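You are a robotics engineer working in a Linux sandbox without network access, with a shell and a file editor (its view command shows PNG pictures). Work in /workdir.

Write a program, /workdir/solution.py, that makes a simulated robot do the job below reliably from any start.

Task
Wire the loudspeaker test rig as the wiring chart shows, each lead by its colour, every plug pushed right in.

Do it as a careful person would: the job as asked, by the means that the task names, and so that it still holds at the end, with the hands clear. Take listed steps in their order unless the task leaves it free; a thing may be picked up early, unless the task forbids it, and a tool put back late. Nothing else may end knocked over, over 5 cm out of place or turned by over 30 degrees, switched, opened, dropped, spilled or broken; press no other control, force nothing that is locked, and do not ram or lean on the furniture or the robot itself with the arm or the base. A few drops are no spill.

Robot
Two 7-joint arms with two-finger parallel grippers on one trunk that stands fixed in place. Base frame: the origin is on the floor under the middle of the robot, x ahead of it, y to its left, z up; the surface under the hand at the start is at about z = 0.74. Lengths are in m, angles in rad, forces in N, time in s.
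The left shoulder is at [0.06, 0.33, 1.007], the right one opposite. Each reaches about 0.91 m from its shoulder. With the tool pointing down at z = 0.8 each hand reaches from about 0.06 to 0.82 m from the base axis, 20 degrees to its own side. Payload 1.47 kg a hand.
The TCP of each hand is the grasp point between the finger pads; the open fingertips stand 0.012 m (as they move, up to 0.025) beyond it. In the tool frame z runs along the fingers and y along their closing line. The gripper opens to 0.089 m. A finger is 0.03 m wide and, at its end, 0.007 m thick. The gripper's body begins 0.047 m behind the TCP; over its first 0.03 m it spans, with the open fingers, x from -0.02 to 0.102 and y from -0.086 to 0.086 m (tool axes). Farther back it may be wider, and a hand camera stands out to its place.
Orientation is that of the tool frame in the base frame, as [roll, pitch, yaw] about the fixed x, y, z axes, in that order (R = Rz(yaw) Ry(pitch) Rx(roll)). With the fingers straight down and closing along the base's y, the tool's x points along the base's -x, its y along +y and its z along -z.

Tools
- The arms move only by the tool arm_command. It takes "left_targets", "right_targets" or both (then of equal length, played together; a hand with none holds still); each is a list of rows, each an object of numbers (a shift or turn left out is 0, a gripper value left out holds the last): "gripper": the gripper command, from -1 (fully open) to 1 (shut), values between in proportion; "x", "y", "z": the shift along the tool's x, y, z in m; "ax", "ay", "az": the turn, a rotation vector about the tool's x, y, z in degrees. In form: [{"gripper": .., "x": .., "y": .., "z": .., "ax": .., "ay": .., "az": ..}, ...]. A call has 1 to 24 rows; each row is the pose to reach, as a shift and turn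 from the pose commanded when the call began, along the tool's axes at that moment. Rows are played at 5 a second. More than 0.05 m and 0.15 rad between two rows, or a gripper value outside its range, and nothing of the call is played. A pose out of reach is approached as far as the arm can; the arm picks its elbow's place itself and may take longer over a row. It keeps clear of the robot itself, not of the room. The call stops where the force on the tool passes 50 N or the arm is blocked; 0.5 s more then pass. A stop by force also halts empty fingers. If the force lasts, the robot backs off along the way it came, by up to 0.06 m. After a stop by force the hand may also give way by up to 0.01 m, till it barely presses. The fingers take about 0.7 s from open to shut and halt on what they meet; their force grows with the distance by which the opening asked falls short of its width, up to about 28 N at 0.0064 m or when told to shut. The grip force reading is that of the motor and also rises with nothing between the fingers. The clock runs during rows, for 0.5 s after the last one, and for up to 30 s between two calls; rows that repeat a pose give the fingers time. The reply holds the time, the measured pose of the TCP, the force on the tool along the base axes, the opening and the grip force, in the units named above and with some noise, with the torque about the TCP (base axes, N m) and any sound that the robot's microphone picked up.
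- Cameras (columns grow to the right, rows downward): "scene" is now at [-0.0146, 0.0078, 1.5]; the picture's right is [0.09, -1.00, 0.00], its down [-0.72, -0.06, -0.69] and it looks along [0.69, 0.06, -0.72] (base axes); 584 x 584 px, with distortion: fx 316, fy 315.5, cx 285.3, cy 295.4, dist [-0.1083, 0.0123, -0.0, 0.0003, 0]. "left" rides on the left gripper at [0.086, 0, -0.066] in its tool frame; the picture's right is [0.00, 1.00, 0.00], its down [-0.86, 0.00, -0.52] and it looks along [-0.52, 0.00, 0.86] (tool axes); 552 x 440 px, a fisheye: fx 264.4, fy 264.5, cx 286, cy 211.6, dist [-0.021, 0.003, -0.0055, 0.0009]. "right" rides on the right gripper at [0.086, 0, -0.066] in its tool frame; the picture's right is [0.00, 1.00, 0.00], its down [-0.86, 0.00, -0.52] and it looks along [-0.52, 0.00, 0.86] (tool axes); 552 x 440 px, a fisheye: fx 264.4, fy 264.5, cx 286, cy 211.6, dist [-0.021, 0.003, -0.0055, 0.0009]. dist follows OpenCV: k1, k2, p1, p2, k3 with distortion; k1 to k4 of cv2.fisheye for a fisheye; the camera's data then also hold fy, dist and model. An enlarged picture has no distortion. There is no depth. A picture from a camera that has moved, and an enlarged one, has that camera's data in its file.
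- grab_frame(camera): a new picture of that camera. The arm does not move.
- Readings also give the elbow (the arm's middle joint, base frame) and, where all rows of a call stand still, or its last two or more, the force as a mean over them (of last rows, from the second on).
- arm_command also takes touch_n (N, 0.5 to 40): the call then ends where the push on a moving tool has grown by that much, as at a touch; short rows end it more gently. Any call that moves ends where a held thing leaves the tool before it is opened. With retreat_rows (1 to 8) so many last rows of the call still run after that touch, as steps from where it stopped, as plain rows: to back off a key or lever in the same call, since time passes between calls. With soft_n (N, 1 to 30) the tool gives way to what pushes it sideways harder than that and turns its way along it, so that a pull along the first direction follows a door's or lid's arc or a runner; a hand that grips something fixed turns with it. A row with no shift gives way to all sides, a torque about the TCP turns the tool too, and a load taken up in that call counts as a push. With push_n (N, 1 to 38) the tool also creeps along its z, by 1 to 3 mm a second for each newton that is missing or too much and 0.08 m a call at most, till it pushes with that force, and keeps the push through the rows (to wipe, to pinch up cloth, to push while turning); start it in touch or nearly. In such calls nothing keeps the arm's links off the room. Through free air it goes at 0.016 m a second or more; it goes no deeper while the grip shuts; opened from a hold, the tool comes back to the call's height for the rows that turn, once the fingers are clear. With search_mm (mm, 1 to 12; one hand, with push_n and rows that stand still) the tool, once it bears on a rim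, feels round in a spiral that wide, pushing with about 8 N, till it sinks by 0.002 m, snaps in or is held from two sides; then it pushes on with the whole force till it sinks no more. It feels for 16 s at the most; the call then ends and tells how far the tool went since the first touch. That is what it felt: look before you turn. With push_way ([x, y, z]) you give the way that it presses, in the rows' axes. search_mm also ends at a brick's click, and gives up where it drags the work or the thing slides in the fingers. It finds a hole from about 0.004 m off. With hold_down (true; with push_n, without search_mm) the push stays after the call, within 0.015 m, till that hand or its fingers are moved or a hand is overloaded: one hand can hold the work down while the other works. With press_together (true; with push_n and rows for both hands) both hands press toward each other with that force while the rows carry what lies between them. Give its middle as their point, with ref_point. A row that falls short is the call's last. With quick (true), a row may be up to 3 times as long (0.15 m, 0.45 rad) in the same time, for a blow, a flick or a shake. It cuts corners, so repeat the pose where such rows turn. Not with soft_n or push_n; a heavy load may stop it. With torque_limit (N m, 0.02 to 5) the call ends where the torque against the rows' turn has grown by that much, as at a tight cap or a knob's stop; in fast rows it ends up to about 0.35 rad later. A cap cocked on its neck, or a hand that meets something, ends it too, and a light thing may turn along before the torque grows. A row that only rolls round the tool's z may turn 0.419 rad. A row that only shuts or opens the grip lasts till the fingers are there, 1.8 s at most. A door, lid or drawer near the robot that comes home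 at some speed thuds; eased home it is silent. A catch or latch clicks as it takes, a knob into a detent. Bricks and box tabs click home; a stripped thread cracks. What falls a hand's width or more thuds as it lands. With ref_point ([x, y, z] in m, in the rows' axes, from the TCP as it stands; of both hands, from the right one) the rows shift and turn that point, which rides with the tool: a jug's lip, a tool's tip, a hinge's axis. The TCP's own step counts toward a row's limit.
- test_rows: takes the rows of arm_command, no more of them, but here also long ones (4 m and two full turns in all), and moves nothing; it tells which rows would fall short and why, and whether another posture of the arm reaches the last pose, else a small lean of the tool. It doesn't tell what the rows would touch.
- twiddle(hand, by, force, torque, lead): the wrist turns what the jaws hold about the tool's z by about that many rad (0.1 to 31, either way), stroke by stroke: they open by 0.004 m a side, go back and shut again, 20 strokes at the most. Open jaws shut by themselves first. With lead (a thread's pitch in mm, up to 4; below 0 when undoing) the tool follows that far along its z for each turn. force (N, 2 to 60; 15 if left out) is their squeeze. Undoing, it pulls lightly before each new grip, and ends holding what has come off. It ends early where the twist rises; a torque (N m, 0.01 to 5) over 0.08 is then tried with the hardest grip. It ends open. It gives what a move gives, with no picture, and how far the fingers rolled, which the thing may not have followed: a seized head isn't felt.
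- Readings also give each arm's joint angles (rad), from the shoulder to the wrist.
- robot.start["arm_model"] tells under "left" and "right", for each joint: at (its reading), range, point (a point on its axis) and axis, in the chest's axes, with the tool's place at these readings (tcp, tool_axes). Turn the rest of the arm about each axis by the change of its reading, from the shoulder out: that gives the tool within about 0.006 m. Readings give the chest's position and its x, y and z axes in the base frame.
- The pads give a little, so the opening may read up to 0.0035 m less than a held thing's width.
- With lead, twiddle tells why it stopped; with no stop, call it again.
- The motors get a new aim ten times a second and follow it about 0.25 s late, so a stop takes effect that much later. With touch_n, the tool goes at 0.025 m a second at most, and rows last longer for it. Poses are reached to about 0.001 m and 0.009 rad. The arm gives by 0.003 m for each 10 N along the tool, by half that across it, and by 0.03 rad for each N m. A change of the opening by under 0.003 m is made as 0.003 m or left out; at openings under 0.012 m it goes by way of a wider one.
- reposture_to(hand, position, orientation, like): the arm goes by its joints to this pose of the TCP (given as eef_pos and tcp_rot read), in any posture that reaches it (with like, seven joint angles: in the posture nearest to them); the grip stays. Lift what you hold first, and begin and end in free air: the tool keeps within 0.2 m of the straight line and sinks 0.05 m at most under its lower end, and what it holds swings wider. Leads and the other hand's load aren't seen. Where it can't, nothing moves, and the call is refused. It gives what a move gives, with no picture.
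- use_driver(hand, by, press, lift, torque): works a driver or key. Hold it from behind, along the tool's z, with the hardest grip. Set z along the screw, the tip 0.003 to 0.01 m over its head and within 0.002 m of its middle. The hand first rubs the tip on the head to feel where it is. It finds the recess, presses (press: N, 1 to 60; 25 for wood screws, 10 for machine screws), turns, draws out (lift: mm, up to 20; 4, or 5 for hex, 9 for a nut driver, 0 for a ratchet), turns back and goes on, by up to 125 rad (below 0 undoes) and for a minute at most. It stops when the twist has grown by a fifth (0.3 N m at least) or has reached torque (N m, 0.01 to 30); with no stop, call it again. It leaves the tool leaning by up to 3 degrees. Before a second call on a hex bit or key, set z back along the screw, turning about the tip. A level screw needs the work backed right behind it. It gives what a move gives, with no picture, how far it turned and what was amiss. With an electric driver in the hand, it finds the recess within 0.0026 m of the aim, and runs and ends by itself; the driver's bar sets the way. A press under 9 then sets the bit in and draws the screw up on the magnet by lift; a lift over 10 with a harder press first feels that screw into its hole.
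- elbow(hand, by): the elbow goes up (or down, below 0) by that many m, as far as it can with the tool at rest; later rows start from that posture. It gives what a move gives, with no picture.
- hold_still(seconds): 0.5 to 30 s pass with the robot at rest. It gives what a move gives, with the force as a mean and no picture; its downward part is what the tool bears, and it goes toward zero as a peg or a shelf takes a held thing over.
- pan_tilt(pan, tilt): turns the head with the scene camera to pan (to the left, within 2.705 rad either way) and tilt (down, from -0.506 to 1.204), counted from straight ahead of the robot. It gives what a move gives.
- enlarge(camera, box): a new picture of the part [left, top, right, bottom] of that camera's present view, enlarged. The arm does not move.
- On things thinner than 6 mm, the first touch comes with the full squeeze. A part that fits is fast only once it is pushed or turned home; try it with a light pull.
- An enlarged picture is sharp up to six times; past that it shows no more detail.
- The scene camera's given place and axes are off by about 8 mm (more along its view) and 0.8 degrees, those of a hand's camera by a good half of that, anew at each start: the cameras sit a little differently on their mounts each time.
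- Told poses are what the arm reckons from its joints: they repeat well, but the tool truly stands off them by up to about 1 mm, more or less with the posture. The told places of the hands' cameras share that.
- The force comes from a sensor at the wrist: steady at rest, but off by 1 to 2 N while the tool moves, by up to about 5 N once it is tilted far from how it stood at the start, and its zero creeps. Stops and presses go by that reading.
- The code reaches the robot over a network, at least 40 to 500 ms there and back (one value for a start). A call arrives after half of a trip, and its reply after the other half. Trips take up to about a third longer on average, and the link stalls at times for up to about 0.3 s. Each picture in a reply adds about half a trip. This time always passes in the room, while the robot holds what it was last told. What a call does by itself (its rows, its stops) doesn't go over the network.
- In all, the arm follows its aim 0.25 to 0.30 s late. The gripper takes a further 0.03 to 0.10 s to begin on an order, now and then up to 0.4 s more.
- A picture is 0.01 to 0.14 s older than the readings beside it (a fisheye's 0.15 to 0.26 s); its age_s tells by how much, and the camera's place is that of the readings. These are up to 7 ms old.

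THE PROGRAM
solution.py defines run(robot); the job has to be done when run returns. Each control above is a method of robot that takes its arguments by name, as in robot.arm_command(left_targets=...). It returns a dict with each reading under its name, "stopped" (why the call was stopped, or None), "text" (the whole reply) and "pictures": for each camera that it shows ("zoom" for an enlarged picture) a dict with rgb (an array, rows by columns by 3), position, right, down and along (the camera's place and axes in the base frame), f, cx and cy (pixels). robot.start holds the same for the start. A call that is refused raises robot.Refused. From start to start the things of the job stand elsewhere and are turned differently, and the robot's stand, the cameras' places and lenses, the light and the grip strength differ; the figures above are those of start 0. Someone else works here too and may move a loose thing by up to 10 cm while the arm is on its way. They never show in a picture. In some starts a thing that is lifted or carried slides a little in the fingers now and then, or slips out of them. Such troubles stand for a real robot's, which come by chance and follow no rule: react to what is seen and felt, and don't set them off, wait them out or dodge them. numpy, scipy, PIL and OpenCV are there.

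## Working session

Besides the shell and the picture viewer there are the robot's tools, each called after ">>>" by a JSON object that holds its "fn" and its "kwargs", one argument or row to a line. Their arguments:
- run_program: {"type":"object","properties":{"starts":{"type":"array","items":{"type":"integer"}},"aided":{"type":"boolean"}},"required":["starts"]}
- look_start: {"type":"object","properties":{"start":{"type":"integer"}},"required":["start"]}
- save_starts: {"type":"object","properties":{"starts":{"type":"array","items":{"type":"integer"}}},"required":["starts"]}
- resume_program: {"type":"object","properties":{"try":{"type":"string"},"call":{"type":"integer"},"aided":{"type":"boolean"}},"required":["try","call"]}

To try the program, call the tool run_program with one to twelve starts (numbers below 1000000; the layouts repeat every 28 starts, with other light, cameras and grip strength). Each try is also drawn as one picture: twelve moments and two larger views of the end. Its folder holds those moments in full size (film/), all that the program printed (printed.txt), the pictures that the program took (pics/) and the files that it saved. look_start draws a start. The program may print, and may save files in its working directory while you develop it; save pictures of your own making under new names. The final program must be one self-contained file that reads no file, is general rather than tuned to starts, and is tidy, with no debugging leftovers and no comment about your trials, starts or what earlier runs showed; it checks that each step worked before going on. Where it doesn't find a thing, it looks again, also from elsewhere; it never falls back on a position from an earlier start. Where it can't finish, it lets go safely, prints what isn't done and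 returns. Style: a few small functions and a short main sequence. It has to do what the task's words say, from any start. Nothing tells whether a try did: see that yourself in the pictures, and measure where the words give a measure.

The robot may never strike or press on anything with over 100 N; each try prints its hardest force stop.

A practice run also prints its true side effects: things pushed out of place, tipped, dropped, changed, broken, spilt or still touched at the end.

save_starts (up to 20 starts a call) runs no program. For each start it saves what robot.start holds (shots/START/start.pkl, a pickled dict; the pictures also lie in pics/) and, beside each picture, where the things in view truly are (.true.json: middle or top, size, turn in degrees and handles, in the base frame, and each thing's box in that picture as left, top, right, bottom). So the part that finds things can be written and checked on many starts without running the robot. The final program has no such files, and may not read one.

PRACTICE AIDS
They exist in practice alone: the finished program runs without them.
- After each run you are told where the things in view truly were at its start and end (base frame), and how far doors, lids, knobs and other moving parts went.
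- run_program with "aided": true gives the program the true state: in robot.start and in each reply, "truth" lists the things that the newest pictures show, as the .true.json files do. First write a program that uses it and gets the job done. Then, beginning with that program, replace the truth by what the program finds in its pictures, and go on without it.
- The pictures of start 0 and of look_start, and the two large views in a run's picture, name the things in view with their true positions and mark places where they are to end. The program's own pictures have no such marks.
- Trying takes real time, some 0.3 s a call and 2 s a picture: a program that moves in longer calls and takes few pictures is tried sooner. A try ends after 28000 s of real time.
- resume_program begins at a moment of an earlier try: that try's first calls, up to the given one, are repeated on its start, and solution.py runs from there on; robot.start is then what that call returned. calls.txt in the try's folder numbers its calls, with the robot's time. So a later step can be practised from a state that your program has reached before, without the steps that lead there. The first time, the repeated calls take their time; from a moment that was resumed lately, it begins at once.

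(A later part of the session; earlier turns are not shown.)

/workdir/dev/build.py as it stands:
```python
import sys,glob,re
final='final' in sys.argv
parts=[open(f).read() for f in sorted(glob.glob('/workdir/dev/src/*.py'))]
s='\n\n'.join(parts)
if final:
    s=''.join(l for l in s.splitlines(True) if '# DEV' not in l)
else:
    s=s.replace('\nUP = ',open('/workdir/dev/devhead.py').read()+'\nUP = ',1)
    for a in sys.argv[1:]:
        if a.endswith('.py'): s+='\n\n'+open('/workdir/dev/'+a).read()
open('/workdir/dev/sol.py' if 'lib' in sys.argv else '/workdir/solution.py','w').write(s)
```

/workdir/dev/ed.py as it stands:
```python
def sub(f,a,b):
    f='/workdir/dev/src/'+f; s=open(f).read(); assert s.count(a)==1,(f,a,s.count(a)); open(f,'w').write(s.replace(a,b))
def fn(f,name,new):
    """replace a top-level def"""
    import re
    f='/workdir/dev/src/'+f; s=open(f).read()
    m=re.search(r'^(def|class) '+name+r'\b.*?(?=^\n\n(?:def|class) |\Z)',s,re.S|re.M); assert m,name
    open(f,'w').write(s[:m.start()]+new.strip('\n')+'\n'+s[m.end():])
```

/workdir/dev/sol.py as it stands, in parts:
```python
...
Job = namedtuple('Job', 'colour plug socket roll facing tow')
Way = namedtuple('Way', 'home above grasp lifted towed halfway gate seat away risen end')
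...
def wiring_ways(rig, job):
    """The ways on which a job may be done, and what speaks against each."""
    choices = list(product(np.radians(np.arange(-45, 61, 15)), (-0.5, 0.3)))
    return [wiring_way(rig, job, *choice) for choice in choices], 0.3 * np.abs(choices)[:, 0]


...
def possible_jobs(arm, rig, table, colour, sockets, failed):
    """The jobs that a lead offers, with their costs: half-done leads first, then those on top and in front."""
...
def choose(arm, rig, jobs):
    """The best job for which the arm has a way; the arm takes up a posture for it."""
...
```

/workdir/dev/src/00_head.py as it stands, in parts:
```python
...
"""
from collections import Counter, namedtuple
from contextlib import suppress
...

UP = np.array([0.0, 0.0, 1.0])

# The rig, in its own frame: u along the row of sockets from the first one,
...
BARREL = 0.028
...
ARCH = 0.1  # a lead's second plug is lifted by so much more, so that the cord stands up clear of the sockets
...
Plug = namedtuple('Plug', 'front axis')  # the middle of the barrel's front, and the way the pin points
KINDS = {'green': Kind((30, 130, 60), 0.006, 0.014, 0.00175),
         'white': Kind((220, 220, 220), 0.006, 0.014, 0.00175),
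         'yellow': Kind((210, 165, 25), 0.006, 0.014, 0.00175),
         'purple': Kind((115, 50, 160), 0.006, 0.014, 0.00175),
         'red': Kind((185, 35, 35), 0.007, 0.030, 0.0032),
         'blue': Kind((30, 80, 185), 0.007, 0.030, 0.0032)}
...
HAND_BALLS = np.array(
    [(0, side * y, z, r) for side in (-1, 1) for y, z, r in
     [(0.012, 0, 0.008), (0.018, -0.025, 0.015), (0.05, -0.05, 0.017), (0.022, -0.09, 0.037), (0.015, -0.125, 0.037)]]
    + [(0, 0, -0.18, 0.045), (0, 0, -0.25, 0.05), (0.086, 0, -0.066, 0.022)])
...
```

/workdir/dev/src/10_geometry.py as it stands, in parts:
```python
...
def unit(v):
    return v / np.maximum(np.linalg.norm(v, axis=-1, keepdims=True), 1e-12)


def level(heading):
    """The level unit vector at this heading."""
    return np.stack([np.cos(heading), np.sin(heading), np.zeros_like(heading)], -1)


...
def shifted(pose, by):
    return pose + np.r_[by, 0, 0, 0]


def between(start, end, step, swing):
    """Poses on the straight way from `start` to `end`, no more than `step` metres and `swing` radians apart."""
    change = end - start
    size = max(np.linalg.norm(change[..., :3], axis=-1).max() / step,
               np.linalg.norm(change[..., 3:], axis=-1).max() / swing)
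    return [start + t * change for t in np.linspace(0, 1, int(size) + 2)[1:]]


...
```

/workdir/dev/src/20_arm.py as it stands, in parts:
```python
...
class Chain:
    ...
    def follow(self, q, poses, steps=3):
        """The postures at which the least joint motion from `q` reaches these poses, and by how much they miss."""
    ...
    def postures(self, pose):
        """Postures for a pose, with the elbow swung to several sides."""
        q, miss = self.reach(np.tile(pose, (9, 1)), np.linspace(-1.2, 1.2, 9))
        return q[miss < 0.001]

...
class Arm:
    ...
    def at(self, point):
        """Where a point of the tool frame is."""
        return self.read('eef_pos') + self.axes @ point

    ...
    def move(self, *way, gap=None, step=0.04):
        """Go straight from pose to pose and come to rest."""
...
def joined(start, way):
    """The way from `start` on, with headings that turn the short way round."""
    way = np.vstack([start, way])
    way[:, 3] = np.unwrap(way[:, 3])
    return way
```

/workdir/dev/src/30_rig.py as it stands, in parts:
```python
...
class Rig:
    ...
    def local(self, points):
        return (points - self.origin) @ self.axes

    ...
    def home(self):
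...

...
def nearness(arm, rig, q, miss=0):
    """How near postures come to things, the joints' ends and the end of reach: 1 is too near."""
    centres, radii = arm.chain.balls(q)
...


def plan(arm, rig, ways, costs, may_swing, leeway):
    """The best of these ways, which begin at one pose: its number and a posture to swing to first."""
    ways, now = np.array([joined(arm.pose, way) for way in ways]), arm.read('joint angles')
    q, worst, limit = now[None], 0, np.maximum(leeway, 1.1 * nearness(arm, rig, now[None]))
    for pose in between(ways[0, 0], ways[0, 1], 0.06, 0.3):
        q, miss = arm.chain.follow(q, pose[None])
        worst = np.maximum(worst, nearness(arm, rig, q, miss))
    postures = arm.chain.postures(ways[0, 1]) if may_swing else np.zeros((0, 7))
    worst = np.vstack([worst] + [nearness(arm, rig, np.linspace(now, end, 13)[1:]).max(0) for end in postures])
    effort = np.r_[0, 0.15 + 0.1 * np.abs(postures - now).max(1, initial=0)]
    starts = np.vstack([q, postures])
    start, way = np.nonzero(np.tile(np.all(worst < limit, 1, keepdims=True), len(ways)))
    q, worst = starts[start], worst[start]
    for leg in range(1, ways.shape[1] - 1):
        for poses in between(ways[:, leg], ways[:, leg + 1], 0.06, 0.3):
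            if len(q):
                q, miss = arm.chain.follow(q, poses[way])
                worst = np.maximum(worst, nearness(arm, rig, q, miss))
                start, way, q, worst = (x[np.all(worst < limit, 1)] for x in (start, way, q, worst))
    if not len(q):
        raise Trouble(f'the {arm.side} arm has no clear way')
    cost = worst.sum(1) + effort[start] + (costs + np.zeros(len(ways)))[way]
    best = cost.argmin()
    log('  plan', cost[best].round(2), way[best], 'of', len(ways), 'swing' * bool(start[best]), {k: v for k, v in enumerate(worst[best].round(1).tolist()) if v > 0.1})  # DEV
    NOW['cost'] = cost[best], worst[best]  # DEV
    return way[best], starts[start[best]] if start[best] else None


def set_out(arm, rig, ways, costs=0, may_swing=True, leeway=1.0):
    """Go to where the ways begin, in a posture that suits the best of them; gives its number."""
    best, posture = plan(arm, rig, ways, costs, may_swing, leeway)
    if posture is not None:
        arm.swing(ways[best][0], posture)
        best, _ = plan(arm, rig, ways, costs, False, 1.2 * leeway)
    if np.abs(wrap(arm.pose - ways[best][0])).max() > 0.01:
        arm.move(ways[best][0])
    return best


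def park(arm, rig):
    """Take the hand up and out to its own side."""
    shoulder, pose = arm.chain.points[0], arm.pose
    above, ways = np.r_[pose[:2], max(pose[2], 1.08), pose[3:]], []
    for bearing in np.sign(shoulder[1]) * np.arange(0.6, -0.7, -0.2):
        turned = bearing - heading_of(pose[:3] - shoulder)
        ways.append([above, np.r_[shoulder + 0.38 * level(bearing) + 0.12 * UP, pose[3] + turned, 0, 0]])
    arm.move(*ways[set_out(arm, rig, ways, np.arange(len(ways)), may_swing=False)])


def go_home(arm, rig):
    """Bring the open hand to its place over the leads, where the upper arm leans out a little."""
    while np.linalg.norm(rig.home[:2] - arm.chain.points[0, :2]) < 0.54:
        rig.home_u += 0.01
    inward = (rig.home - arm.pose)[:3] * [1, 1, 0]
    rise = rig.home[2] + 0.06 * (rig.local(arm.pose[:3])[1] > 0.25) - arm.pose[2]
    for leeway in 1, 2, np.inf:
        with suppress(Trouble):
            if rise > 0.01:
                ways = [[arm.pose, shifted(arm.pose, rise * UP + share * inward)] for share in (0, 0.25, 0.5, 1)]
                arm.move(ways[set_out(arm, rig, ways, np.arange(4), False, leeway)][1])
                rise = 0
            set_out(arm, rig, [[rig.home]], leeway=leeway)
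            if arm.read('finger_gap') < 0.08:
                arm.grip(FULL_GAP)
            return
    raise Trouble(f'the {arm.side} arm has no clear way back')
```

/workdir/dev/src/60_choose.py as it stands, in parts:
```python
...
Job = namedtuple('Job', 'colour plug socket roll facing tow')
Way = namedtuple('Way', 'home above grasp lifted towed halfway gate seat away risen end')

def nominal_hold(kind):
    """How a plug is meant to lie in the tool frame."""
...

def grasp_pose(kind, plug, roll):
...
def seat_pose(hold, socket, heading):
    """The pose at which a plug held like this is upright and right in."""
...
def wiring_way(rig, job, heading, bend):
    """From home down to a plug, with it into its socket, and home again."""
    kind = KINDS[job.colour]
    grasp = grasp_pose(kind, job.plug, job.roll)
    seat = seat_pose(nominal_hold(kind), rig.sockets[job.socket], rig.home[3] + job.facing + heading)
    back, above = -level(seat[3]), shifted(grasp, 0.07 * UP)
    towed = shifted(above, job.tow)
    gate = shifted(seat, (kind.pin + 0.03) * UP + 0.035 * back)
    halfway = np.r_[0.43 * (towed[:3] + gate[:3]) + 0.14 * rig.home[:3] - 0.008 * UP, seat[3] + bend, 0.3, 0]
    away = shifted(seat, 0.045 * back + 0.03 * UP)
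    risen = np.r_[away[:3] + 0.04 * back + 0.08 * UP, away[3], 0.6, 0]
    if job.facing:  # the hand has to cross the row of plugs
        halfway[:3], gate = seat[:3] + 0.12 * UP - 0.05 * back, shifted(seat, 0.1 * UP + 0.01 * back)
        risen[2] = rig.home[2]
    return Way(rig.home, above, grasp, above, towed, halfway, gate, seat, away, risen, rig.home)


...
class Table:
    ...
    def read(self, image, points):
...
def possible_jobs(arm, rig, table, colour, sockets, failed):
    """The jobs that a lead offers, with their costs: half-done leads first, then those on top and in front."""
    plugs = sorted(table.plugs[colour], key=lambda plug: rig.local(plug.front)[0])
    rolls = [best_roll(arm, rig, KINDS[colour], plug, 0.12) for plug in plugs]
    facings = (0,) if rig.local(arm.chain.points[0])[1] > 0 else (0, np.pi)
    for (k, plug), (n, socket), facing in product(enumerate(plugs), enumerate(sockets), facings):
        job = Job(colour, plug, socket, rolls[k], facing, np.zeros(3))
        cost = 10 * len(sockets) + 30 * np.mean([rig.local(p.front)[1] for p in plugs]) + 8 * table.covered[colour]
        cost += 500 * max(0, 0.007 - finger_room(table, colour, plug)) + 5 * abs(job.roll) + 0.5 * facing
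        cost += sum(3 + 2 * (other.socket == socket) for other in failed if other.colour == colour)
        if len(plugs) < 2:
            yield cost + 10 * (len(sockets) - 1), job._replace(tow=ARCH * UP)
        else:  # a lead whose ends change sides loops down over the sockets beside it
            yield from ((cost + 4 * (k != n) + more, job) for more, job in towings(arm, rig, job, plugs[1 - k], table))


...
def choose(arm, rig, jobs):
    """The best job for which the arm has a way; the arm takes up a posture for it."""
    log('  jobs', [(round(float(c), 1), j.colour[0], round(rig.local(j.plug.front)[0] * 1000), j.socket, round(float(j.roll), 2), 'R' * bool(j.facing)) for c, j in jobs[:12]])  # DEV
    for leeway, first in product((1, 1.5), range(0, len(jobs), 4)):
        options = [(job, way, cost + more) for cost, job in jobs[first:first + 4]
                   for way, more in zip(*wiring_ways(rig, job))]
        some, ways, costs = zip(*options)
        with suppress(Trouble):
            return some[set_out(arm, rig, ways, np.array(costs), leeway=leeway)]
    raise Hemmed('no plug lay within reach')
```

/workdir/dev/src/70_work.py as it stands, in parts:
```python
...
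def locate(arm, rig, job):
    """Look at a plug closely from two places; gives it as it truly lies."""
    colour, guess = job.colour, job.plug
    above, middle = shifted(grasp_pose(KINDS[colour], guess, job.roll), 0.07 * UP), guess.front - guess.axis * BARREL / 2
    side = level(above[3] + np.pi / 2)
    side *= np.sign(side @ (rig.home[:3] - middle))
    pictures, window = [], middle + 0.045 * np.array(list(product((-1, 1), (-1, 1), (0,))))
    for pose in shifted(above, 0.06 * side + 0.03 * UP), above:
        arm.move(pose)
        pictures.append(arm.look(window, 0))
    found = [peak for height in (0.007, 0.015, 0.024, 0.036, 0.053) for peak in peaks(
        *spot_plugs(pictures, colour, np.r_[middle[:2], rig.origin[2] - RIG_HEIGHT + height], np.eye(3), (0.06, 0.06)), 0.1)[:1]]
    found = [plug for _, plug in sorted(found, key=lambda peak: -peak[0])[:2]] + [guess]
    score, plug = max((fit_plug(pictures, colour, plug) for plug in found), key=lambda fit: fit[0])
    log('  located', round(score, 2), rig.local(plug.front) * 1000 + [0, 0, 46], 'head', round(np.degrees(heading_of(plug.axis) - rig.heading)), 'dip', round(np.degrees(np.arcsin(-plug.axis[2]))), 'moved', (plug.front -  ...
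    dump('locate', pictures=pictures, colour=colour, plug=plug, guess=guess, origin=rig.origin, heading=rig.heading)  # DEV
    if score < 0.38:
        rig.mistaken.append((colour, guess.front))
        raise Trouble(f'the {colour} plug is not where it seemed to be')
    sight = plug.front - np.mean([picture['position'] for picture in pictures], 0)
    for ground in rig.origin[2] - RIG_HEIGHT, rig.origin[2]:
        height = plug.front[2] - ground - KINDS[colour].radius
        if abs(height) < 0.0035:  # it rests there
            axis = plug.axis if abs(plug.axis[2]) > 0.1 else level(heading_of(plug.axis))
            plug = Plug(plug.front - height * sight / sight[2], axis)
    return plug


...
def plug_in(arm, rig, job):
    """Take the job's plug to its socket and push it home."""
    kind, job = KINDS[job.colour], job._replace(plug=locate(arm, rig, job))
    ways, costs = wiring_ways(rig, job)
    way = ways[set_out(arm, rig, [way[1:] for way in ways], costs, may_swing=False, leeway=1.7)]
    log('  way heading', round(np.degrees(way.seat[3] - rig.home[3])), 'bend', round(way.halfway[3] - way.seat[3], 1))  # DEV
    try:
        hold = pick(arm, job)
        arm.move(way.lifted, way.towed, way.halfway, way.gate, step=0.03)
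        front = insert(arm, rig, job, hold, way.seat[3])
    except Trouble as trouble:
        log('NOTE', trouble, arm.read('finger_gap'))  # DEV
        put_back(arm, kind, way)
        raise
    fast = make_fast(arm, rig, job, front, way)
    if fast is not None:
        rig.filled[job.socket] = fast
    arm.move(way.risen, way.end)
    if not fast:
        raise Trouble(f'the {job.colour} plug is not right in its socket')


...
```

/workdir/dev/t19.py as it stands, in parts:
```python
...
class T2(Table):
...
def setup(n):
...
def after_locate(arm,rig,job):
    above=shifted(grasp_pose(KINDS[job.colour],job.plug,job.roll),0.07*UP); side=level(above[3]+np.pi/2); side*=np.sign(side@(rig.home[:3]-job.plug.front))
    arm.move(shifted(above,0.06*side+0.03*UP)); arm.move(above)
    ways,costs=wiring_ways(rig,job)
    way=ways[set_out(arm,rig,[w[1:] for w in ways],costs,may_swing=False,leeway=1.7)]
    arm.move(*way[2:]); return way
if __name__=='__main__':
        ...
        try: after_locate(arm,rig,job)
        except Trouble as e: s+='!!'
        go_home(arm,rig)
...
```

```bash
cd /workdir/dev; cat > t20.py <<'EOF'
from t19 import *
def why(arm,rig,job):
    ways,costs=wiring_ways(rig,job); names=Way._fields; out=[]
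    for w in ways:
        W=joined(arm.pose,w); best=(9,'-',0)
        for q in arm.chain.postures(W[1]):
            q=q[None]; worst=(0,0,0)
            for leg in range(1,len(W)-1):
                for p in between(W[leg],W[leg+1],.06,.3):
                    q,m=arm.chain.follow(q,p[None]); n=nearness(arm,rig,q,m)[0]
                    if n.max()>worst[0] and worst[0]<1.5: worst=(n.max(),names[leg],n.argmax())
            if worst[0]<best[0]: best=worst
        out.append('%d:%.1f %s/%d'%(round(np.degrees(w.seat[3]-rig.home[3])),*best))
    print(job.colour,job.socket,job.tow,' | '.join(out))
if __name__=='__main__':
  print(5+len(HAND_BALLS),'balls')
  for n,c,u,v,s,o in [(22,'green',163,125,1,5),(22,'green',163,125,5,1),(18,'green',279,121,5,1),(11,'blue',448,218,10,7)]:
    P,rig,arm=setup(n); pl=rig.at([u/1e3,v/1e3,-.04]); rig.filled={o:True}
    for h in 0.1,0:
        why(arm,rig,Job(c,Plug(pl,unit((pl-rig.sockets[o])*[1,1,0])),s,0,0,h*UP))
EOF
python3 build.py lib; OMP_NUM_THREADS=1 python3 t20.py; OMP_NUM_THREADS=1 python3 t19.py '[22,11]' -v | cut -c1-330
```

```text
18 balls
green 1 [0.  0.  0.1] -45:7.3 grasp/17 | -45:7.3 grasp/17 | -30:7.3 grasp/17 | -30:7.3 grasp/17 | -15:7.3 grasp/17 | -15:7.3 grasp/17 | 0:7.3 grasp/17 | 0:7.3 grasp/17 | 15:7.3 grasp/17 | 15:7.3 grasp/17 | 30:7.3 grasp/17 | 30:7.3 grasp/17 | 45:7.3 grasp/17 | 45:7.3 grasp/17 | 60:7.3 grasp/17 | 60:7.3 grasp/17
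green 1 [0. 0. 0.] -45:7.3 grasp/17 | -45:7.3 grasp/17 | -30:7.3 grasp/17 | -30:7.3 grasp/17 | -15:7.3 grasp/17 | -15:7.3 grasp/17 | 0:7.3 grasp/17 | 0:7.3 grasp/17 | 15:7.3 grasp/17 | 15:7.3 grasp/17 | 30:7.3 grasp/17 | 30:7.3 grasp/17 | 45:7.3 grasp/17 | 45:7.3 grasp/17 | 60:7.3 grasp/17 | 60:7.3 grasp/17
green 5 [0.  0.  0.1] -45:0.9 away/25 | -45:0.9 away/25 | -30:0.3 grasp/17 | -30:0.3 grasp/17 | -15:0.3 grasp/17 | -15:0.3 grasp/17 | 0:0.3 grasp/17 | 0:0.3 grasp/17 | 15:0.3 grasp/17 | 15:0.3 grasp/17 | 30:1.1 risen/26 | 30:2.0 gate/26 | 45:1.5 gate/26 | 45:1.7 gate/26 | 60:2.4 gate/26 | 60:1.8 gate/26
green 5 [0. 0. 0.] -45:0.9 away/25 | -45:0.9 away/25 | -30:0.3 grasp/17 | -30:0.3 grasp/17 | -15:0.3 grasp/17 | -15:0.3 grasp/17 | 0:0.3 grasp/17 | 0:0.3 grasp/17 | 15:0.3 grasp/17 | 15:0.3 grasp/17 | 30:0.9 seat/24 | 30:1.8 gate/0 | 45:1.5 gate/26 | 45:1.7 seat/4 | 60:1.8 halfway/0 | 60:2.8 gate/26
green 5 [0.  0.  0.1] -45:1.5 above/26 | -45:1.5 above/26 | -30:1.5 above/26 | -30:1.5 above/26 | -15:1.5 above/26 | -15:1.5 above/26 | 0:1.5 above/26 | 0:1.5 above/26 | 15:1.5 above/26 | 15:1.5 above/26 | 30:1.5 above/26 | 30:1.5 above/26 | 45:1.5 above/26 | 45:1.5 above/26 | 60:1.5 above/26 | 60:1.5 above/26
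green 5 [0. 0. 0.] -45:1.5 above/26 | -45:1.5 above/26 | -30:1.5 above/26 | -30:1.5 above/26 | -15:1.5 above/26 | -15:1.5 above/26 | 0:1.5 above/26 | 0:1.5 above/26 | 15:1.5 above/26 | 15:1.5 above/26 | 30:1.5 above/26 | 30:1.5 above/26 | 45:1.5 above/26 | 45:1.5 above/26 | 60:1.5 above/26 | 60:1.5 above/26
blue 10 [0.  0.  0.1] -45:2.4 halfway/26 | -45:7.5 halfway/26 | -30:2.2 halfway/25 | -30:3.3 halfway/26 | -15:5.9 halfway/26 | -15:2.9 halfway/26 | 0:3.7 halfway/26 | 0:2.1 halfway/25 | 15:1.8 halfway/25 | 15:1.8 halfway/25 | 30:1.7 halfway/25 | 30:1.6 halfway/25 | 45:1.3 halfway/25 | 45:1.8 halfway/25 | 60:1.6 halfway/25 | 60:1.6 halfway/25
blue 10 [0. 0. 0.] -45:9.0 -/0 | -45:1.8 halfway/25 | -30:7.9 halfway/26 | -30:2.1 halfway/25 | -15:9.0 -/0 | -15:6.7 gate/26 | 0:6.1 halfway/26 | 0:1.8 gate/25 | 15:0.5 halfway/25 | 15:0.4 halfway/25 | 30:0.3 halfway/25 | 30:0.3 halfway/25 | 45:0.4 seat/13 | 45:0.4 seat/13 | 60:0.9 seat/13 | 60:0.9 seat/13
  jobs [(24.6, 'w', -42, 0, 0.0, ''), (24.6, 'w', -42, 0, 0.0, ''), (24.6, 'w', -42, 0, 0.0, ''), (26.3, 'r', 490, 11, 0.0, ''), (26.4, 'r', 490, 11, 0.0, ''), (26.5, 'r', 490, 11, 0.0, ''), (26.7, 'w', 371, 2, 0.0, ''), (26.7, 'w', 371, 2, 0.0, ''), (26.8, 'w', 371, 2, 0.0, ''), (26.9, 'y', -14, 3, 0.0, ''), (27.0, 'r', 76, 8, 
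  jobs [(14.1, 'w', 238, 2, 0.0, ''), (25.6, 'g', 473, 5, 0.0, ''), (26.3, 'r', 490, 11, 0.0, ''), (26.4, 'r', 490, 11, 0.0, ''), (26.7, 'g', 473, 5, 0.0, ''), (26.7, 'r', 490, 11, 0.0, ''), (26.9, 'y', -14, 3, 0.0, ''), (27.0, 'r', 76, 8, 0.0, ''), (27.0, 'r', 76, 8, 0.0, ''), (27.0, 'g', 62, 1, -0.12, ''), (27.0, 'r', 76, 8, 0
  jobs [(26.2, 'r', 490, 11, 0.0, ''), (26.2, 'r', 490, 11, 0.0, ''), (26.2, 'r', 490, 11, 0.0, ''), (26.9, 'g', 62, 1, -0.12, ''), (26.9, 'y', -14, 3, 0.0, ''), (27.0, 'r', 76, 8, 0.0, ''), (27.0, 'g', 62, 1, -0.12, ''), (27.0, 'r', 76, 8, 0.0, ''), (27.0, 'g', 62, 1, -0.12, ''), (27.0, 'r', 76, 8, 0.0, ''), (27.1, 'y', -14, 3,
  jobs [(13.8, 'r', 236, 8, 0.0, ''), (26.2, 'y', -14, 3, 0.0, ''), (26.4, 'y', -14, 3, 0.0, ''), (26.4, 'y', -14, 3, 0.0, ''), (26.6, 'y', 400, 9, 0.0, ''), (26.7, 'y', 400, 9, 0.0, ''), (26.7, 'y', 400, 9, 0.0, ''), (26.9, 'g', 62, 1, -0.12, ''), (27.4, 'b', 44, 7, 0.0, ''), (27.4, 'b', 44, 7, 0.0, ''), (27.5, 'b', 458, 10, 0.
  jobs [(26.2, 'y', -14, 3, 0.0, ''), (26.4, 'y', -14, 3, 0.0, ''), (26.4, 'y', -14, 3, 0.0, ''), (26.6, 'y', 400, 9, 0.0, ''), (26.7, 'y', 400, 9, 0.0, ''), (26.7, 'y', 400, 9, 0.0, ''), (26.9, 'g', 62, 1, -0.12, ''), (27.0, 'g', 62, 1, -0.12, ''), (27.0, 'g', 62, 1, -0.12, ''), (27.4, 'b', 44, 7, 0.0, ''), (27.4, 'b', 44, 7, 0
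  jobs [(15.4, 'y', 339, 9, 0.0, ''), (26.9, 'g', 62, 1, -0.12, ''), (27.0, 'g', 62, 1, -0.12, ''), (27.0, 'g', 62, 1, -0.12, ''), (27.2, 'b', 44, 7, 0.0, ''), (27.4, 'b', 44, 7, 0.0, ''), (27.4, 'b', 44, 7, 0.0, ''), (27.4, 'b', 458, 10, 0.0, ''), (27.5, 'b', 458, 10, 0.0, ''), (27.5, 'b', 458, 10, 0.0, ''), (28.5, 'p', 17, 4, 
  jobs [(26.9, 'g', 62, 1, -0.12, ''), (27.0, 'g', 62, 1, -0.12, ''), (27.0, 'g', 62, 1, -0.12, ''), (27.2, 'b', 44, 7, 0.0, ''), (27.4, 'b', 44, 7, 0.0, ''), (27.4, 'b', 44, 7, 0.0, ''), (27.4, 'b', 458, 10, 0.0, ''), (27.5, 'b', 458, 10, 0.0, ''), (27.5, 'b', 458, 10, 0.0, ''), (28.3, 'p', 17, 4, 0.0, ''), (28.3, 'p', 17, 4, 0
  jobs [(16.8, 'b', 434, 10, 0.0, ''), (26.9, 'g', 62, 1, -0.12, ''), (27.0, 'g', 62, 1, -0.12, ''), (27.0, 'g', 62, 1, -0.12, ''), (28.1, 'p', 431, 6, 0.0, ''), (28.1, 'p', 17, 4, 0.0, ''), (28.2, 'p', 431, 6, 0.0, ''), (28.2, 'p', 431, 6, 0.0, ''), (28.2, 'p', 17, 4, 0.0, ''), (28.2, 'p', 17, 4, 0.0, ''), (30.4, 'g', 473, 5, 0
  jobs [(26.9, 'g', 62, 1, -0.12, ''), (27.0, 'g', 62, 1, -0.12, ''), (27.0, 'g', 62, 1, -0.12, ''), (28.1, 'p', 431, 6, 0.0, ''), (28.1, 'p', 17, 4, 0.0, ''), (28.2, 'p', 431, 6, 0.0, ''), (28.2, 'p', 431, 6, 0.0, ''), (28.2, 'p', 17, 4, 0.0, ''), (28.2, 'p', 17, 4, 0.0, ''), (30.4, 'g', 473, 5, 0.0, ''), (30.4, 'g', 473, 5, 0.
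  jobs [(16.5, 'p', 101, 4, 0.0, ''), (26.9, 'g', 62, 1, -0.12, ''), (27.0, 'g', 62, 1, -0.12, ''), (27.0, 'g', 62, 1, -0.12, ''), (30.4, 'g', 473, 5, 0.0, ''), (30.4, 'g', 473, 5, 0.0, ''), (30.6, 'g', 473, 5, 0.0, ''), (30.8, 'g', 473, 1, 0.0, ''), (31.4, 'g', 62, 5, -0.12, ''), (31.4, 'g', 473, 1, 0.0, ''), (31.5, 'g', 473, 1
  jobs [(26.9, 'g', 62, 1, -0.12, ''), (27.0, 'g', 62, 1, -0.12, ''), (27.0, 'g', 62, 1, -0.12, ''), (30.4, 'g', 473, 5, 0.0, ''), (30.4, 'g', 473, 5, 0.0, ''), (30.6, 'g', 473, 5, 0.0, ''), (30.8, 'g', 473, 1, 0.0, ''), (31.4, 'g', 62, 5, -0.12, ''), (31.4, 'g', 473, 1, 0.0, ''), (31.5, 'g', 473, 1, 0.0, ''), (31.5, 'g', 62, 5,
  jobs [(13.8, 'g', 163, 1, 0.0, '')]
22 w0>238,135 w2 r11(0.7)>236,128 r8 y3>339,180 y9 b7>434,227 b10 p6>101,218 p4 g5>163,125 NONE [('green', [163.0, 125.0])] 38s
  jobs [(24.7, 'w', -19, 0, 0.0, ''), (24.7, 'w', -19, 0, 0.0, ''), (24.7, 'w', -19, 0, 0.0, ''), (26.3, 'r', 458, 11, 0.0, ''), (26.7, 'g', 474, 5, 0.0, ''), (26.7, 'y', 20, 3, 0.0, ''), (26.7, 'r', 458, 11, 0.0, ''), (26.7, 'r', 458, 11, 0.0, ''), (26.7, 'g', 474, 5, 0.0, ''), (26.8, 'y', 20, 3, 0.0, ''), (26.8, 'y', 20, 3, 0.
  jobs [(17.6, 'w', 238, 2, 0.0, ''), (24.4, 'g', 60, 1, 0.0, ''), (24.5, 'g', 60, 1, 0.0, ''), (24.6, 'g', 60, 1, 0.0, ''), (24.9, 'g', 474, 5, 0.0, ''), (25.0, 'g', 474, 5, 0.0, ''), (25.0, 'g', 474, 5, 0.0, ''), (26.3, 'r', 458, 11, 0.0, ''), (26.7, 'y', 20, 3, 0.0, ''), (26.8, 'y', 20, 3, 0.0, ''), (26.8, 'y', 20, 3, 0.0, ''
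  jobs [(24.2, 'g', 60, 1, 0.0, ''), (24.2, 'g', 60, 1, 0.0, ''), (24.2, 'g', 60, 1, 0.0, ''), (24.9, 'g', 474, 5, 0.0, ''), (25.0, 'g', 474, 5, 0.0, ''), (25.0, 'g', 474, 5, 0.0, ''), (26.2, 'r', 458, 11, 0.0, ''), (26.2, 'r', 458, 11, 0.0, ''), (26.2, 'r', 458, 11, 0.0, ''), (26.7, 'y', 20, 3, 0.0, ''), (26.8, 'y', 20, 3, 0.0,
  jobs [(14.1, 'g', 270, 5, 0.0, ''), (26.3, 'r', 458, 11, 0.0, ''), (26.7, 'y', 20, 3, 0.0, ''), (26.7, 'r', 458, 11, 0.0, ''), (26.8, 'y', 20, 3, 0.0, ''), (26.8, 'y', 20, 3, 0.0, ''), (26.8, 'r', 458, 11, 0.0, ''), (27.3, 'y', 434, 9, -0.12, ''), (27.4, 'y', 434, 9, -0.12, ''), (27.5, 'y', 434, 9, -0.12, ''), (27.7, 'b', 75, 
  jobs [(26.2, 'r', 458, 11, 0.0, ''), (26.2, 'r', 458, 11, 0.0, ''), (26.2, 'r', 458, 11, 0.0, ''), (26.7, 'y', 20, 3, 0.0, ''), (26.8, 'y', 20, 3, 0.0, ''), (26.8, 'y', 20, 3, 0.0, ''), (27.3, 'y', 434, 9, -0.12, ''), (27.4, 'y', 434, 9, -0.12, ''), (27.5, 'y', 434, 9, -0.12, ''), (27.7, 'b', 75, 7, 0.0, ''), (27.7, 'b', 75, 7
  jobs [(19.7, 'y', 302, 9, 0.0, ''), (26.2, 'r', 458, 11, 0.0, ''), (26.2, 'r', 458, 11, 0.0, ''), (26.3, 'r', 458, 11, 0.0, ''), (26.8, 'r', 44, 8, 0.0, ''), (26.8, 'r', 44, 8, 0.0, ''), (26.9, 'r', 44, 8, 0.0, ''), (27.5, 'b', 75, 7, 0.0, ''), (27.5, 'b', 75, 7, 0.0, ''), (27.6, 'b', 75, 7, 0.0, ''), (28.3, 'p', 20, 4, 0.0, '
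  jobs [(26.2, 'r', 458, 11, 0.0, ''), (26.2, 'r', 458, 11, 0.0, ''), (26.2, 'r', 458, 11, 0.0, ''), (26.8, 'r', 44, 8, 0.0, ''), (26.8, 'r', 44, 8, 0.0, ''), (26.9, 'r', 44, 8, 0.0, ''), (27.5, 'b', 75, 7, 0.0, ''), (27.5, 'b', 75, 7, 0.0, ''), (27.6, 'b', 75, 7, 0.0, ''), (28.3, 'p', 20, 4, 0.0, ''), (28.3, 'p', 20, 4, 0.0, ''
  jobs [(16.1, 'r', 352, 11, 0.0, ''), (27.5, 'b', 75, 7, 0.0, ''), (27.5, 'b', 75, 7, 0.0, ''), (27.6, 'b', 75, 7, 0.0, ''), (27.9, 'b', 489, 10, 0.12, ''), (28.0, 'b', 489, 10, 0.12, ''), (28.1, 'b', 489, 10, 0.12, ''), (28.7, 'p', 20, 4, 0.0, ''), (28.7, 'p', 20, 4, 0.0, ''), (28.7, 'p', 20, 4, 0.0, ''), (28.8, 'p', 434, 6, 0
  jobs [(27.5, 'b', 75, 7, 0.0, ''), (27.5, 'b', 75, 7, 0.0, ''), (27.6, 'b', 75, 7, 0.0, ''), (27.9, 'b', 489, 10, 0.12, ''), (28.0, 'b', 489, 10, 0.12, ''), (28.1, 'b', 489, 10, 0.12, ''), (28.2, 'p', 20, 4, 0.0, ''), (28.2, 'p', 20, 4, 0.0, ''), (28.3, 'p', 20, 4, 0.0, ''), (28.8, 'p', 434, 6, 0.03, ''), (28.9, 'p', 434, 6, 0
  jobs [(16.5, 'b', 448, 10, 0.0, ''), (28.0, 'p', 20, 4, 0.0, ''), (28.2, 'p', 20, 4, 0.0, ''), (28.2, 'p', 20, 4, 0.0, ''), (28.2, 'p', 434, 6, 0.03, ''), (28.3, 'p', 434, 6, 0.03, ''), (28.3, 'p', 434, 6, 0.03, ''), (32.1, 'p', 20, 6, 0.0, ''), (32.2, 'p', 20, 6, 0.0, ''), (32.2, 'p', 434, 4, 0.03, ''), (32.2, 'p', 20, 6, 0.0
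  jobs [(16.3, 'p', 341, 6, 0.0, ''), (16.5, 'b', 448, 10, 0.0, '')]
  jobs [(16.5, 'b', 448, 10, 0.0, '')]
11 w0!!>238,136 w2 g1>270,138 g5 y3>302,208 y9 r8>352,203 r11 b7>448,218 p4>341,211 p6 NONE [('blue', [448.0, 218.0])] 36s
```

```bash
cd /workdir/dev; sed -i "s/except Trouble as e: s+='!!'/except Trouble as e: s+='!!'+str(e)[-12:]/" t19.py; cat > t21.py <<'EOF'
from t20 import *
sol.log=lambda *a:print(*a)
n,c,k,s=eval(sys.argv[1])
P,rig,arm=setup(n); tb=T2(rig,P)
jobs=sorted((j for j in possible_jobs(arm,rig,tb,c,W[c],[])),key=lambda j:j[0])
job=choose(arm,rig,jobs); print(rig.local(job.plug.front),job.tow)
after_locate(arm,rig,job)
EOF
OMP_NUM_THREADS=1 python3 t21.py '11,"white",0,0' 2>&1 | cut -c1-250
```

```text
  plan 0.01 0 of 4  {}
   move left 3 off [-0. -0. -0.] q [-1.28 -0.4   0.74  2.    0.27  1.44  2.52] elbow [0.07 0.25 1.29] unforeseen 0.0 near 0
  plan 0.52 0 of 1 swing {}
   swing left off [-0. -0. -0.] q [-0.78  0.48  1.21  1.6  -0.46  1.38 -1.09] dq [0. 0. 0. 0. 0. 0. 0.] elbow [0.2  0.4  1.26]
  plan 0.01 0 of 1  {}
  jobs [(24.7, 'w', -19, 0, 0.0, ''), (24.7, 'w', -19, 0, 0.0, ''), (24.7, 'w', -19, 0, 0.0, ''), (28.3, 'w', -19, 2, 0.0, ''), (28.3, 'w', -19, 2, 0.0, ''), (28.3, 'w', -19, 2, 0.0, ''), (29.2, 'w', 394, 2, 0.0, ''), (29.7, 'w', 394, 2, 0.0, ''), (2
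  plan 25.32 36 of 64  {24: 0.2}
[-0.0189  0.1097 -0.04  ] [-0.0797  0.0731  0.08  ]
   move left 14 off [ 0. -0. -0.] q [-0.83 -0.42  1.21  2.45  0.53  1.14  0.1 ] elbow [0.03 0.22 1.28] unforeseen 0.0 near 0
   move left 3 off [-0.  0.  0.] q [-0.88 -0.4   1.16  2.57  0.51  1.03 -0.03] elbow [0.04 0.23 1.29] unforeseen 0.0 near 0
Traceback (most recent call last):
  File "/workdir/dev/t21.py", line 7, in <module>
    after_locate(arm,rig,job)
    ~~~~~~~~~~~~^^^^^^^^^^^^^
  File "/workdir/dev/t19.py", line 31, in after_locate
    way=ways[set_out(arm,rig,[w[1:] for w in ways],costs,may_swing=False,leeway=1.7)]
             ~~~~~~~^^^^^^^^^^^^^^^^^^^^^^^^^^^^^^^^^^^^^^^^^^^^^^^^^^^^^^^^^^^^^^^^
  File "/workdir/dev/sol.py", line 440, in set_out
    best, posture = plan(arm, rig, ways, costs, may_swing, leeway)
                    ~~~~^^^^^^^^^^^^^^^^^^^^^^^^^^^^^^^^^^^^^^^^^^
  File "/workdir/dev/sol.py", line 430, in plan
    raise Trouble(f'the {arm.side} arm has no clear way')
sol.Trouble: the left arm has no clear way
```

```bash
cd /workdir/dev; cp -r src old/v20a; cat > e8.py <<'EOF'
from ed import *
sub('60_choose.py',"'home above grasp","'home aside above grasp")
sub('60_choose.py',"""    towed = shifted(above, job.tow)
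""","""    side = level(grasp[3] + np.pi / 2)
    aside = shifted(above, 0.06 * side * np.sign(side @ (rig.home - grasp)[:3]) + 0.03 * UP)
    towed = shifted(above, job.tow)
""")
sub('60_choose.py',"Way(rig.home, above,","Way(rig.home, aside, above,")
sub('60_choose.py',"""            yield cost + 10 * (len(sockets) - 1), job._replace(tow=ARCH * UP)
""","""            for share in 1, 0.5, 0:
                yield cost + 10 * (len(sockets) - 1) + 2 * (1 - share), job._replace(tow=share * ARCH * UP)
""")
sub('70_work.py',"""    above, middle = shifted(grasp_pose(KINDS[colour], guess, job.roll), 0.07 * UP), guess.front - guess.axis * BARREL / 2
    side = level(above[3] + np.pi / 2)
    side *= np.sign(side @ (rig.home[:3] - middle))
""","""    way, middle = wiring_way(rig, job, 0, 0), guess.front - guess.axis * BARREL / 2
""")
sub('70_work.py',"for pose in shifted(above, 0.06 * side + 0.03 * UP), above:","for pose in way.aside, way.above:")
sub('70_work.py',"[way[1:] for way in ways], costs, may_swing=False, leeway=1.7)","[way[2:] for way in ways], costs, reluctance=3, leeway=1.7)")
sub('30_rig.py',"def plan(arm, rig, ways, costs, may_swing, leeway):","def plan(arm, rig, ways, costs, reluctance, leeway):")
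sub('30_rig.py',"if may_swing else","if reluctance < NEVER else")
sub('30_rig.py',"np.r_[0, 0.15 + 0.1 *","np.r_[0, reluctance + 0.1 *")
sub('30_rig.py',"costs=0, may_swing=True, leeway=1.0","costs=0, reluctance=0.15, leeway=1.0")
sub('30_rig.py',"plan(arm, rig, ways, costs, may_swing, leeway)\n    if","plan(arm, rig, ways, costs, reluctance, leeway)\n    if")
sub('30_rig.py',"costs, False, 1.2","costs, NEVER, 1.2")
sub('30_rig.py',"np.arange(len(ways)), may_swing=False)","np.arange(len(ways)), NEVER)")
sub('30_rig.py',"np.arange(4), False, leeway","np.arange(4), NEVER, leeway")
sub('00_head.py',"UP = np.array([0.0, 0.0, 1.0])\n","UP, NEVER = np.array([0.0, 0.0, 1.0]), np.inf\n")
sub('00_head.py',"from collections import Counter, namedtuple","from collections import namedtuple")
EOF
python3 e8.py; sed -i "s/s.replace('\\\\nUP = ',open('\/workdir\/dev\/devhead.py').read()+'\\\\nUP = ',1)/s.replace('\\\\nUP, ',open('\/workdir\/dev\/devhead.py').read()+'\\\\nUP, ',1)/" build.py; grep -n devhead build.py
python3 - <<'EOF'
s=open('t19.py').read()
a=s.index("    above=shifted(grasp_pose"); b=s.index("    ways,costs=wiring_ways")
s=s[:a]+"    w=wiring_way(rig,job,0,0); arm.move(w.aside); arm.move(w.above)\n"+s[b:]
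s=s.replace("[w[1:] for w in ways],costs,may_swing=False,leeway=1.7","[w[2:] for w in ways],costs,reluctance=3,leeway=1.7").replace("arm.move(*way[2:])","arm.move(*way[3:])")
open('t19.py','w').write(s)
EOF
python3 build.py lib; export OMP_NUM_THREADS=1; (python3 t19.py '[0,1,2,3,4,5,6,7,8,9,10,11,12,13]' > o1.txt &  python3 t19.py 'range(14,28)' > o2.txt; wait); cat o1.txt o2.txt
```

```text
8:    s=s.replace('\nUP, ',open('/workdir/dev/devhead.py').read()+'\nUP, ',1)
Still running in the background as job /tmp/bash_jobs.1000/bdc48a658e34 (pid 5436).
```

```bash
cd /workdir/dev; cat /tmp/bash_jobs.1000/bdc48a658e34/rc 2>/dev/null; cat o1.txt o2.txt; ps aux | grep t19 | head
```

```text
0
0 w0>233,143 r8>406,178 r11 y3>346,171 g1R>172,165 w2R g5R(1.0) b7(0.9)>300,255 b10R NONE [('yellow', [346.0, 171.0]), ('purple', [-40.0, 318.0]), ('purple', [372.0, 270.0])] 64s
1 g5>-8,116 g1 w0>234,141 w2 y3>307,211 y9 r8>350,209 r11 b10>228,166 b7 p4>319,227 p6 42s
2 w0>235,140 w2 g1>270,138 g5 y3>312,207 y9 r8>367,215 r11 b7>439,225 b10 p6r-0.12>108,223 p4 39s
3 g1>283,114 g5 w0>231,146 w2 r8>446,178 r11 y3>347,170 y9 b7>435,227 b10 p4>342,210 p6 41s
4 g1>276,127 g5 w0>236,138 w2 r8>446,178 r11 y3>347,170 y9 b7>435,227 b10 p4>342,211 p6 43s
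5 w0>234,142 w2 g1>268,143 g5 y3>310,207 y9 r8>386,207 r11 b7>434,227 b10 p4>341,211 p6 43s
6 w0>235,139 w2 g1>269,140 g5 y3>312,207 y9 r8>332,218 r11 b7>437,225 b10 p4r0.03>316,229 p6 41s
7 w0>233,142 w2 g1>265,146 g5 y3>302,208 y9 r8>352,203 r11 b7>434,227 b10 p4>341,211 p6 42s
8 g1>283,114 g5 b10>196,120 b7 w0>236,139 w2 y3>276,216 y9 r8>340,212 r11 p4>323,225 p6 41s
9 w0>227,152 w2 y3>325,195 y9 g1>197,202 g5 r8>386,202 r11 b7>434,227 b10 p4>341,211 p6 40s
10 g1>280,120 g5 w0>237,137 w2 r8>454,178 r11 y3>348,170 y9 b7>436,226 b10 p4r0.06>347,206 p6 42s
11 w0>238,136 w2 g1>270,138 g5 y3>302,208 y9 r8>352,203 r11 b7>428,231 b10 p4>341,211 p6 41s
12 w0>234,142 w2 g1>272,136 g5 y3>310,207 y9 r8>407,208 r11 b7>380,242 b10 p4>356,198 p6 46s
13 g1>280,119 g5 w0>237,137 w2 r8>446,178 r11 y3>347,170 y9 b7>430,230 b10 p4>342,211 p6 43s
14 w0>239,134 w2 g1>276,127 g5 y3>325,195 y9 r8>371,207 r11 b7>440,223 b10 p4>342,211 p6 40s
15 r8>459,176 r11 w0>219,164 w2 g1>254,163 g5 y3>348,169 y9 b7>436,226 b10 p4>342,210 p6 41s
16 g5>57,111 g1 w0>232,145 w2 r8>446,178 r11 y3>347,170 y9 b7>435,227 b10 p4>342,211 p6 40s
17 g5>7,108 g1 w0>232,145 w2 r8>454,175 r11 y3>348,169 y9 b7>436,226 b10 p4>342,210 p6 40s
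18 g1>279,121 w0>236,138 r8>447,179 r11 y3>343,175 y9 b7>367,238 b10 p4>192,268 p6 NONE [('green', [279.0, 121.0]), ('white', [236.0, 138.0])] 57s
19 g1>265,117 g5 w0>236,138 w2 y3>302,208 y9 r8>353,204 r11 b7>433,228 b10(0.8) p4>341,211 p6 43s
20 w0>233,143 w2 r8>446,174 r11 y3>348,169 y9 b7>436,226 b10 p6(0.8)>110,225 p4 g1>249,146 g5 41s
21 g5>-12,117 g1 w0>238,136 w2 y3>310,207 y9 r8>359,207 r11 b7>448,218 b10 p4r0.12>332,218 p6 39s
22 w0>238,135 w2 r11(0.7)>236,128 r8 y3>339,180 y9 b7>434,227 b10 p6(0.8)>101,218 p4 g5>163,125 NONE [('green', [163.0, 125.0])] 41s
23 g1>250,141 g5 r8>487,189 r11(0.9) y3>348,170 y9 b7>436,226 b10 p4>342,210 p6 w2r-0.12(1.1)>319,144 w0 40s
24 w0>234,139 w2 g1>272,135 g5 y3>319,201 y9 r8>354,193 r11 b7>434,227 b10 p4>341,211 p6 39s
25 g1>278,123 g5 w0>237,137 w2 r8>446,178 r11 y3>347,170 y9 b7>435,227 b10 p4>342,211 p6 40s
26 w0>233,144 w2 g1>267,144 g5 r8>446,178 r11 y3>347,170 y9 b7>431,229 b10 p4>324,224 p6 46s
27 w0>237,136 w2 g1>270,139 g5 y3>309,206 y9 r8>336,197 r11 b7>421,234 b10 p4r0.09>321,226 p6 43s
agent     5469  0.0  0.0   4320  2660 ?        S    09:15   0:00 grep t19
```

```bash
cd /workdir/dev; export OMP_NUM_THREADS=1; cat > t21.py <<'EOF'
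from t20 import *
def trace(arm,rig,job,k):
    w=wiring_ways(rig,job)[0][k]; W=joined(arm.pose,w); names=Way._fields
    for q in arm.chain.postures(W[1])[::2]:
        q=q[None]; print('start',q[0].round(2))
        for leg in range(1,4):
            for p in between(W[leg],W[leg+1],.06,.3):
                q,m=arm.chain.follow(q,p[None]); n=nearness(arm,rig,q,m)[0]
                print('   ',names[leg],q[0].round(2),'%.1f'%(m[0]*1000),n.argmax(),n.max().round(1))
                if n.max()>3: break
            if n.max()>3: break
if __name__=='__main__':
    n,c,u,v,s,o=(18,'green',279,121,5,1)
    P,rig,arm=setup(n); pl=rig.at([u/1e3,v/1e3,-.04]); rig.filled={o:True}
    print(rig.local(arm.chain.points[0]),rig.home_u,arm.chain.limits)
    job=Job(c,Plug(pl,unit((pl-rig.sockets[o])*[1,1,0])),s,0,0,0*UP)
    why(arm,rig,job); why(arm,rig,job._replace(facing=np.pi)); trace(arm,rig,job,6)
EOF
python3 t21.py
```

```text
[-0.0199 -0.2575  0.2209] 0.3700000000000001 [[-3.0543 -2.0246 -3.0543 -0.0524 -3.0543 -1.6581 -3.0543]
 [ 3.0543  2.0595  3.0543  3.1591  3.0543  3.1067  3.0543]]
green 5 [0. 0. 0.] -45:3.4 aside/26 | -45:3.4 aside/26 | -30:3.4 aside/26 | -30:3.4 aside/26 | -15:3.4 aside/26 | -15:3.4 aside/26 | 0:3.4 aside/26 | 0:3.4 aside/26 | 15:3.4 aside/26 | 15:3.4 aside/26 | 30:3.4 aside/26 | 30:3.4 aside/26 | 45:3.4 aside/26 | 45:3.4 aside/26 | 60:3.4 aside/26 | 60:3.4 aside/26
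green 5 [0. 0. 0.] 135:3.4 aside/26 | 135:3.4 aside/26 | 150:3.4 aside/26 | 150:3.4 aside/26 | 165:3.4 aside/26 | 165:3.4 aside/26 | 180:3.4 aside/26 | 180:3.4 aside/26 | 195:3.4 aside/26 | 195:3.4 aside/26 | 210:3.4 aside/26 | 210:3.4 aside/26 | 225:3.4 aside/26 | 225:3.4 aside/26 | 240:3.4 aside/26 | 240:3.4 aside/26
start [-0.98  0.48  1.21  1.6  -0.45  1.38  2.64]
    aside [-1.18  0.33  1.29  1.88 -0.32  1.14  2.85] 0.0 24 0.1
    aside [-1.42  0.12  1.45  2.12 -0.12  0.89  3.  ] 0.3 24 0.6
    aside [-1.33 -0.18  1.33  2.32  0.27  0.69  3.  ] 6.9 26 3.4
start [-0.57  0.27  0.64  1.62 -0.17  1.31  2.45]
    aside [-0.62  0.13  0.63  1.89 -0.06  1.1   2.66] 0.0 24 0.0
    aside [-0.63  0.02  0.62  2.13  0.02  0.89  2.89] 0.0 24 0.2
    aside [-0.63 -0.06  0.64  2.34  0.04  0.68  3.05] 33.6 26 16.8
start [-0.02  0.22  0.    1.62  0.    1.3   2.34]
    aside [-0.    0.11 -0.02  1.89  0.03  1.1   2.6 ] 0.0 24 0.0
    aside [ 0.01  0.02 -0.03  2.13  0.04  0.89  2.88] 0.0 24 0.2
    aside [ 0.02 -0.05 -0.01  2.34 -0.01  0.68  3.05] 46.8 26 23.4
start [ 0.54  0.27 -0.64  1.62  0.17  1.31  2.23]
    aside [ 0.62  0.14 -0.68  1.88  0.13  1.1   2.53] 0.0 24 0.0
    aside [ 0.68  0.02 -0.7   2.13  0.05  0.89  2.87] 0.0 24 0.2
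    aside [ 0.68 -0.06 -0.67  2.34 -0.08  0.69  3.05] 60.3 26 30.2
start [ 0.94  0.48 -1.21  1.6   0.45  1.38  2.04]
    aside [ 1.18  0.39 -1.36  1.87  0.45  1.18  2.3 ] 0.0 26 0.0
    aside [ 1.45  0.35 -1.57  2.11  0.47  0.97  2.56] 0.0 24 0.0
    aside [ 1.66  0.41 -1.71  2.31  0.58  0.8   2.78] 0.0 24 0.1
    aside [ 1.75  0.52 -1.7   2.47  0.74  0.65  2.98] 0.0 24 0.5
    above [ 1.69  0.52 -1.56  2.43  0.76  0.62  3.05] 0.0 24 1.0
    above [ 1.62  0.56 -1.42  2.39  0.81  0.61  3.05] 8.3 26 4.1
```

```bash
cd /workdir/dev; export OMP_NUM_THREADS=1; cat > e9.py <<'EOF'
from ed import *
sub('60_choose.py',"""    kind = KINDS[job.colour]
    grasp = grasp_pose(kind, job.plug, job.roll)
    seat = seat_pose(nominal_hold(kind), rig.sockets[job.socket], rig.home[3] + job.facing + heading)
""","""    kind, home = KINDS[job.colour], rig.home + [0, 0, 0, job.facing, 0, 0]
    grasp = grasp_pose(kind, job.plug, job.roll)
    seat = seat_pose(nominal_hold(kind), rig.sockets[job.socket], home[3] + heading)
""")
sub('60_choose.py',"Way(rig.home, aside, above, grasp, above, towed, halfway, gate, seat, away, risen, rig.home)","Way(home, aside, above, grasp, above, towed, halfway, gate, seat, away, risen, home)")
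sub('60_choose.py',"""    for leeway, first in product((1, 1.5), range(0, len(jobs), 4)):
        options = [(job, way, cost + more) for cost, job in jobs[first:first + 4]
                   for way, more in zip(*wiring_ways(rig, job))]
        some, ways, costs = zip(*options)
        with suppress(Trouble):
            return some[set_out(arm, rig, ways, np.array(costs), leeway=leeway)]
""","""    for leeway, first, facing in product((1, 1.5), range(0, len(jobs), 6), (0, np.pi)):
        options = [(job, way, cost + more) for cost, job in jobs[first:first + 6] if job.facing == facing
                   for way, more in zip(*wiring_ways(rig, job))]
        with suppress(Trouble):
            if options:
                some, ways, costs = zip(*options)
                return some[set_out(arm, rig, ways, np.array(costs), leeway=leeway)]
""")
EOF
python3 e9.py; python3 build.py lib; (python3 t19.py '[0]' > o1.txt &  python3 t19.py '[18]' > o2.txt; wait); cat o1.txt o2.txt
```

```text
0 w0>233,143 w2R g5R>71,112 g1R y3>307,211 y9 r8R>407,185 r11R b7(0.9)>300,255 b10R NONE [('purple', [-40.0, 318.0]), ('purple', [372.0, 270.0])] 67s
18 g1>279,121 g5R w0>236,138 w2R r8>447,179 r11 y3>343,175 y9 b7>367,238 b10 p4>192,268 p6 65s
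```

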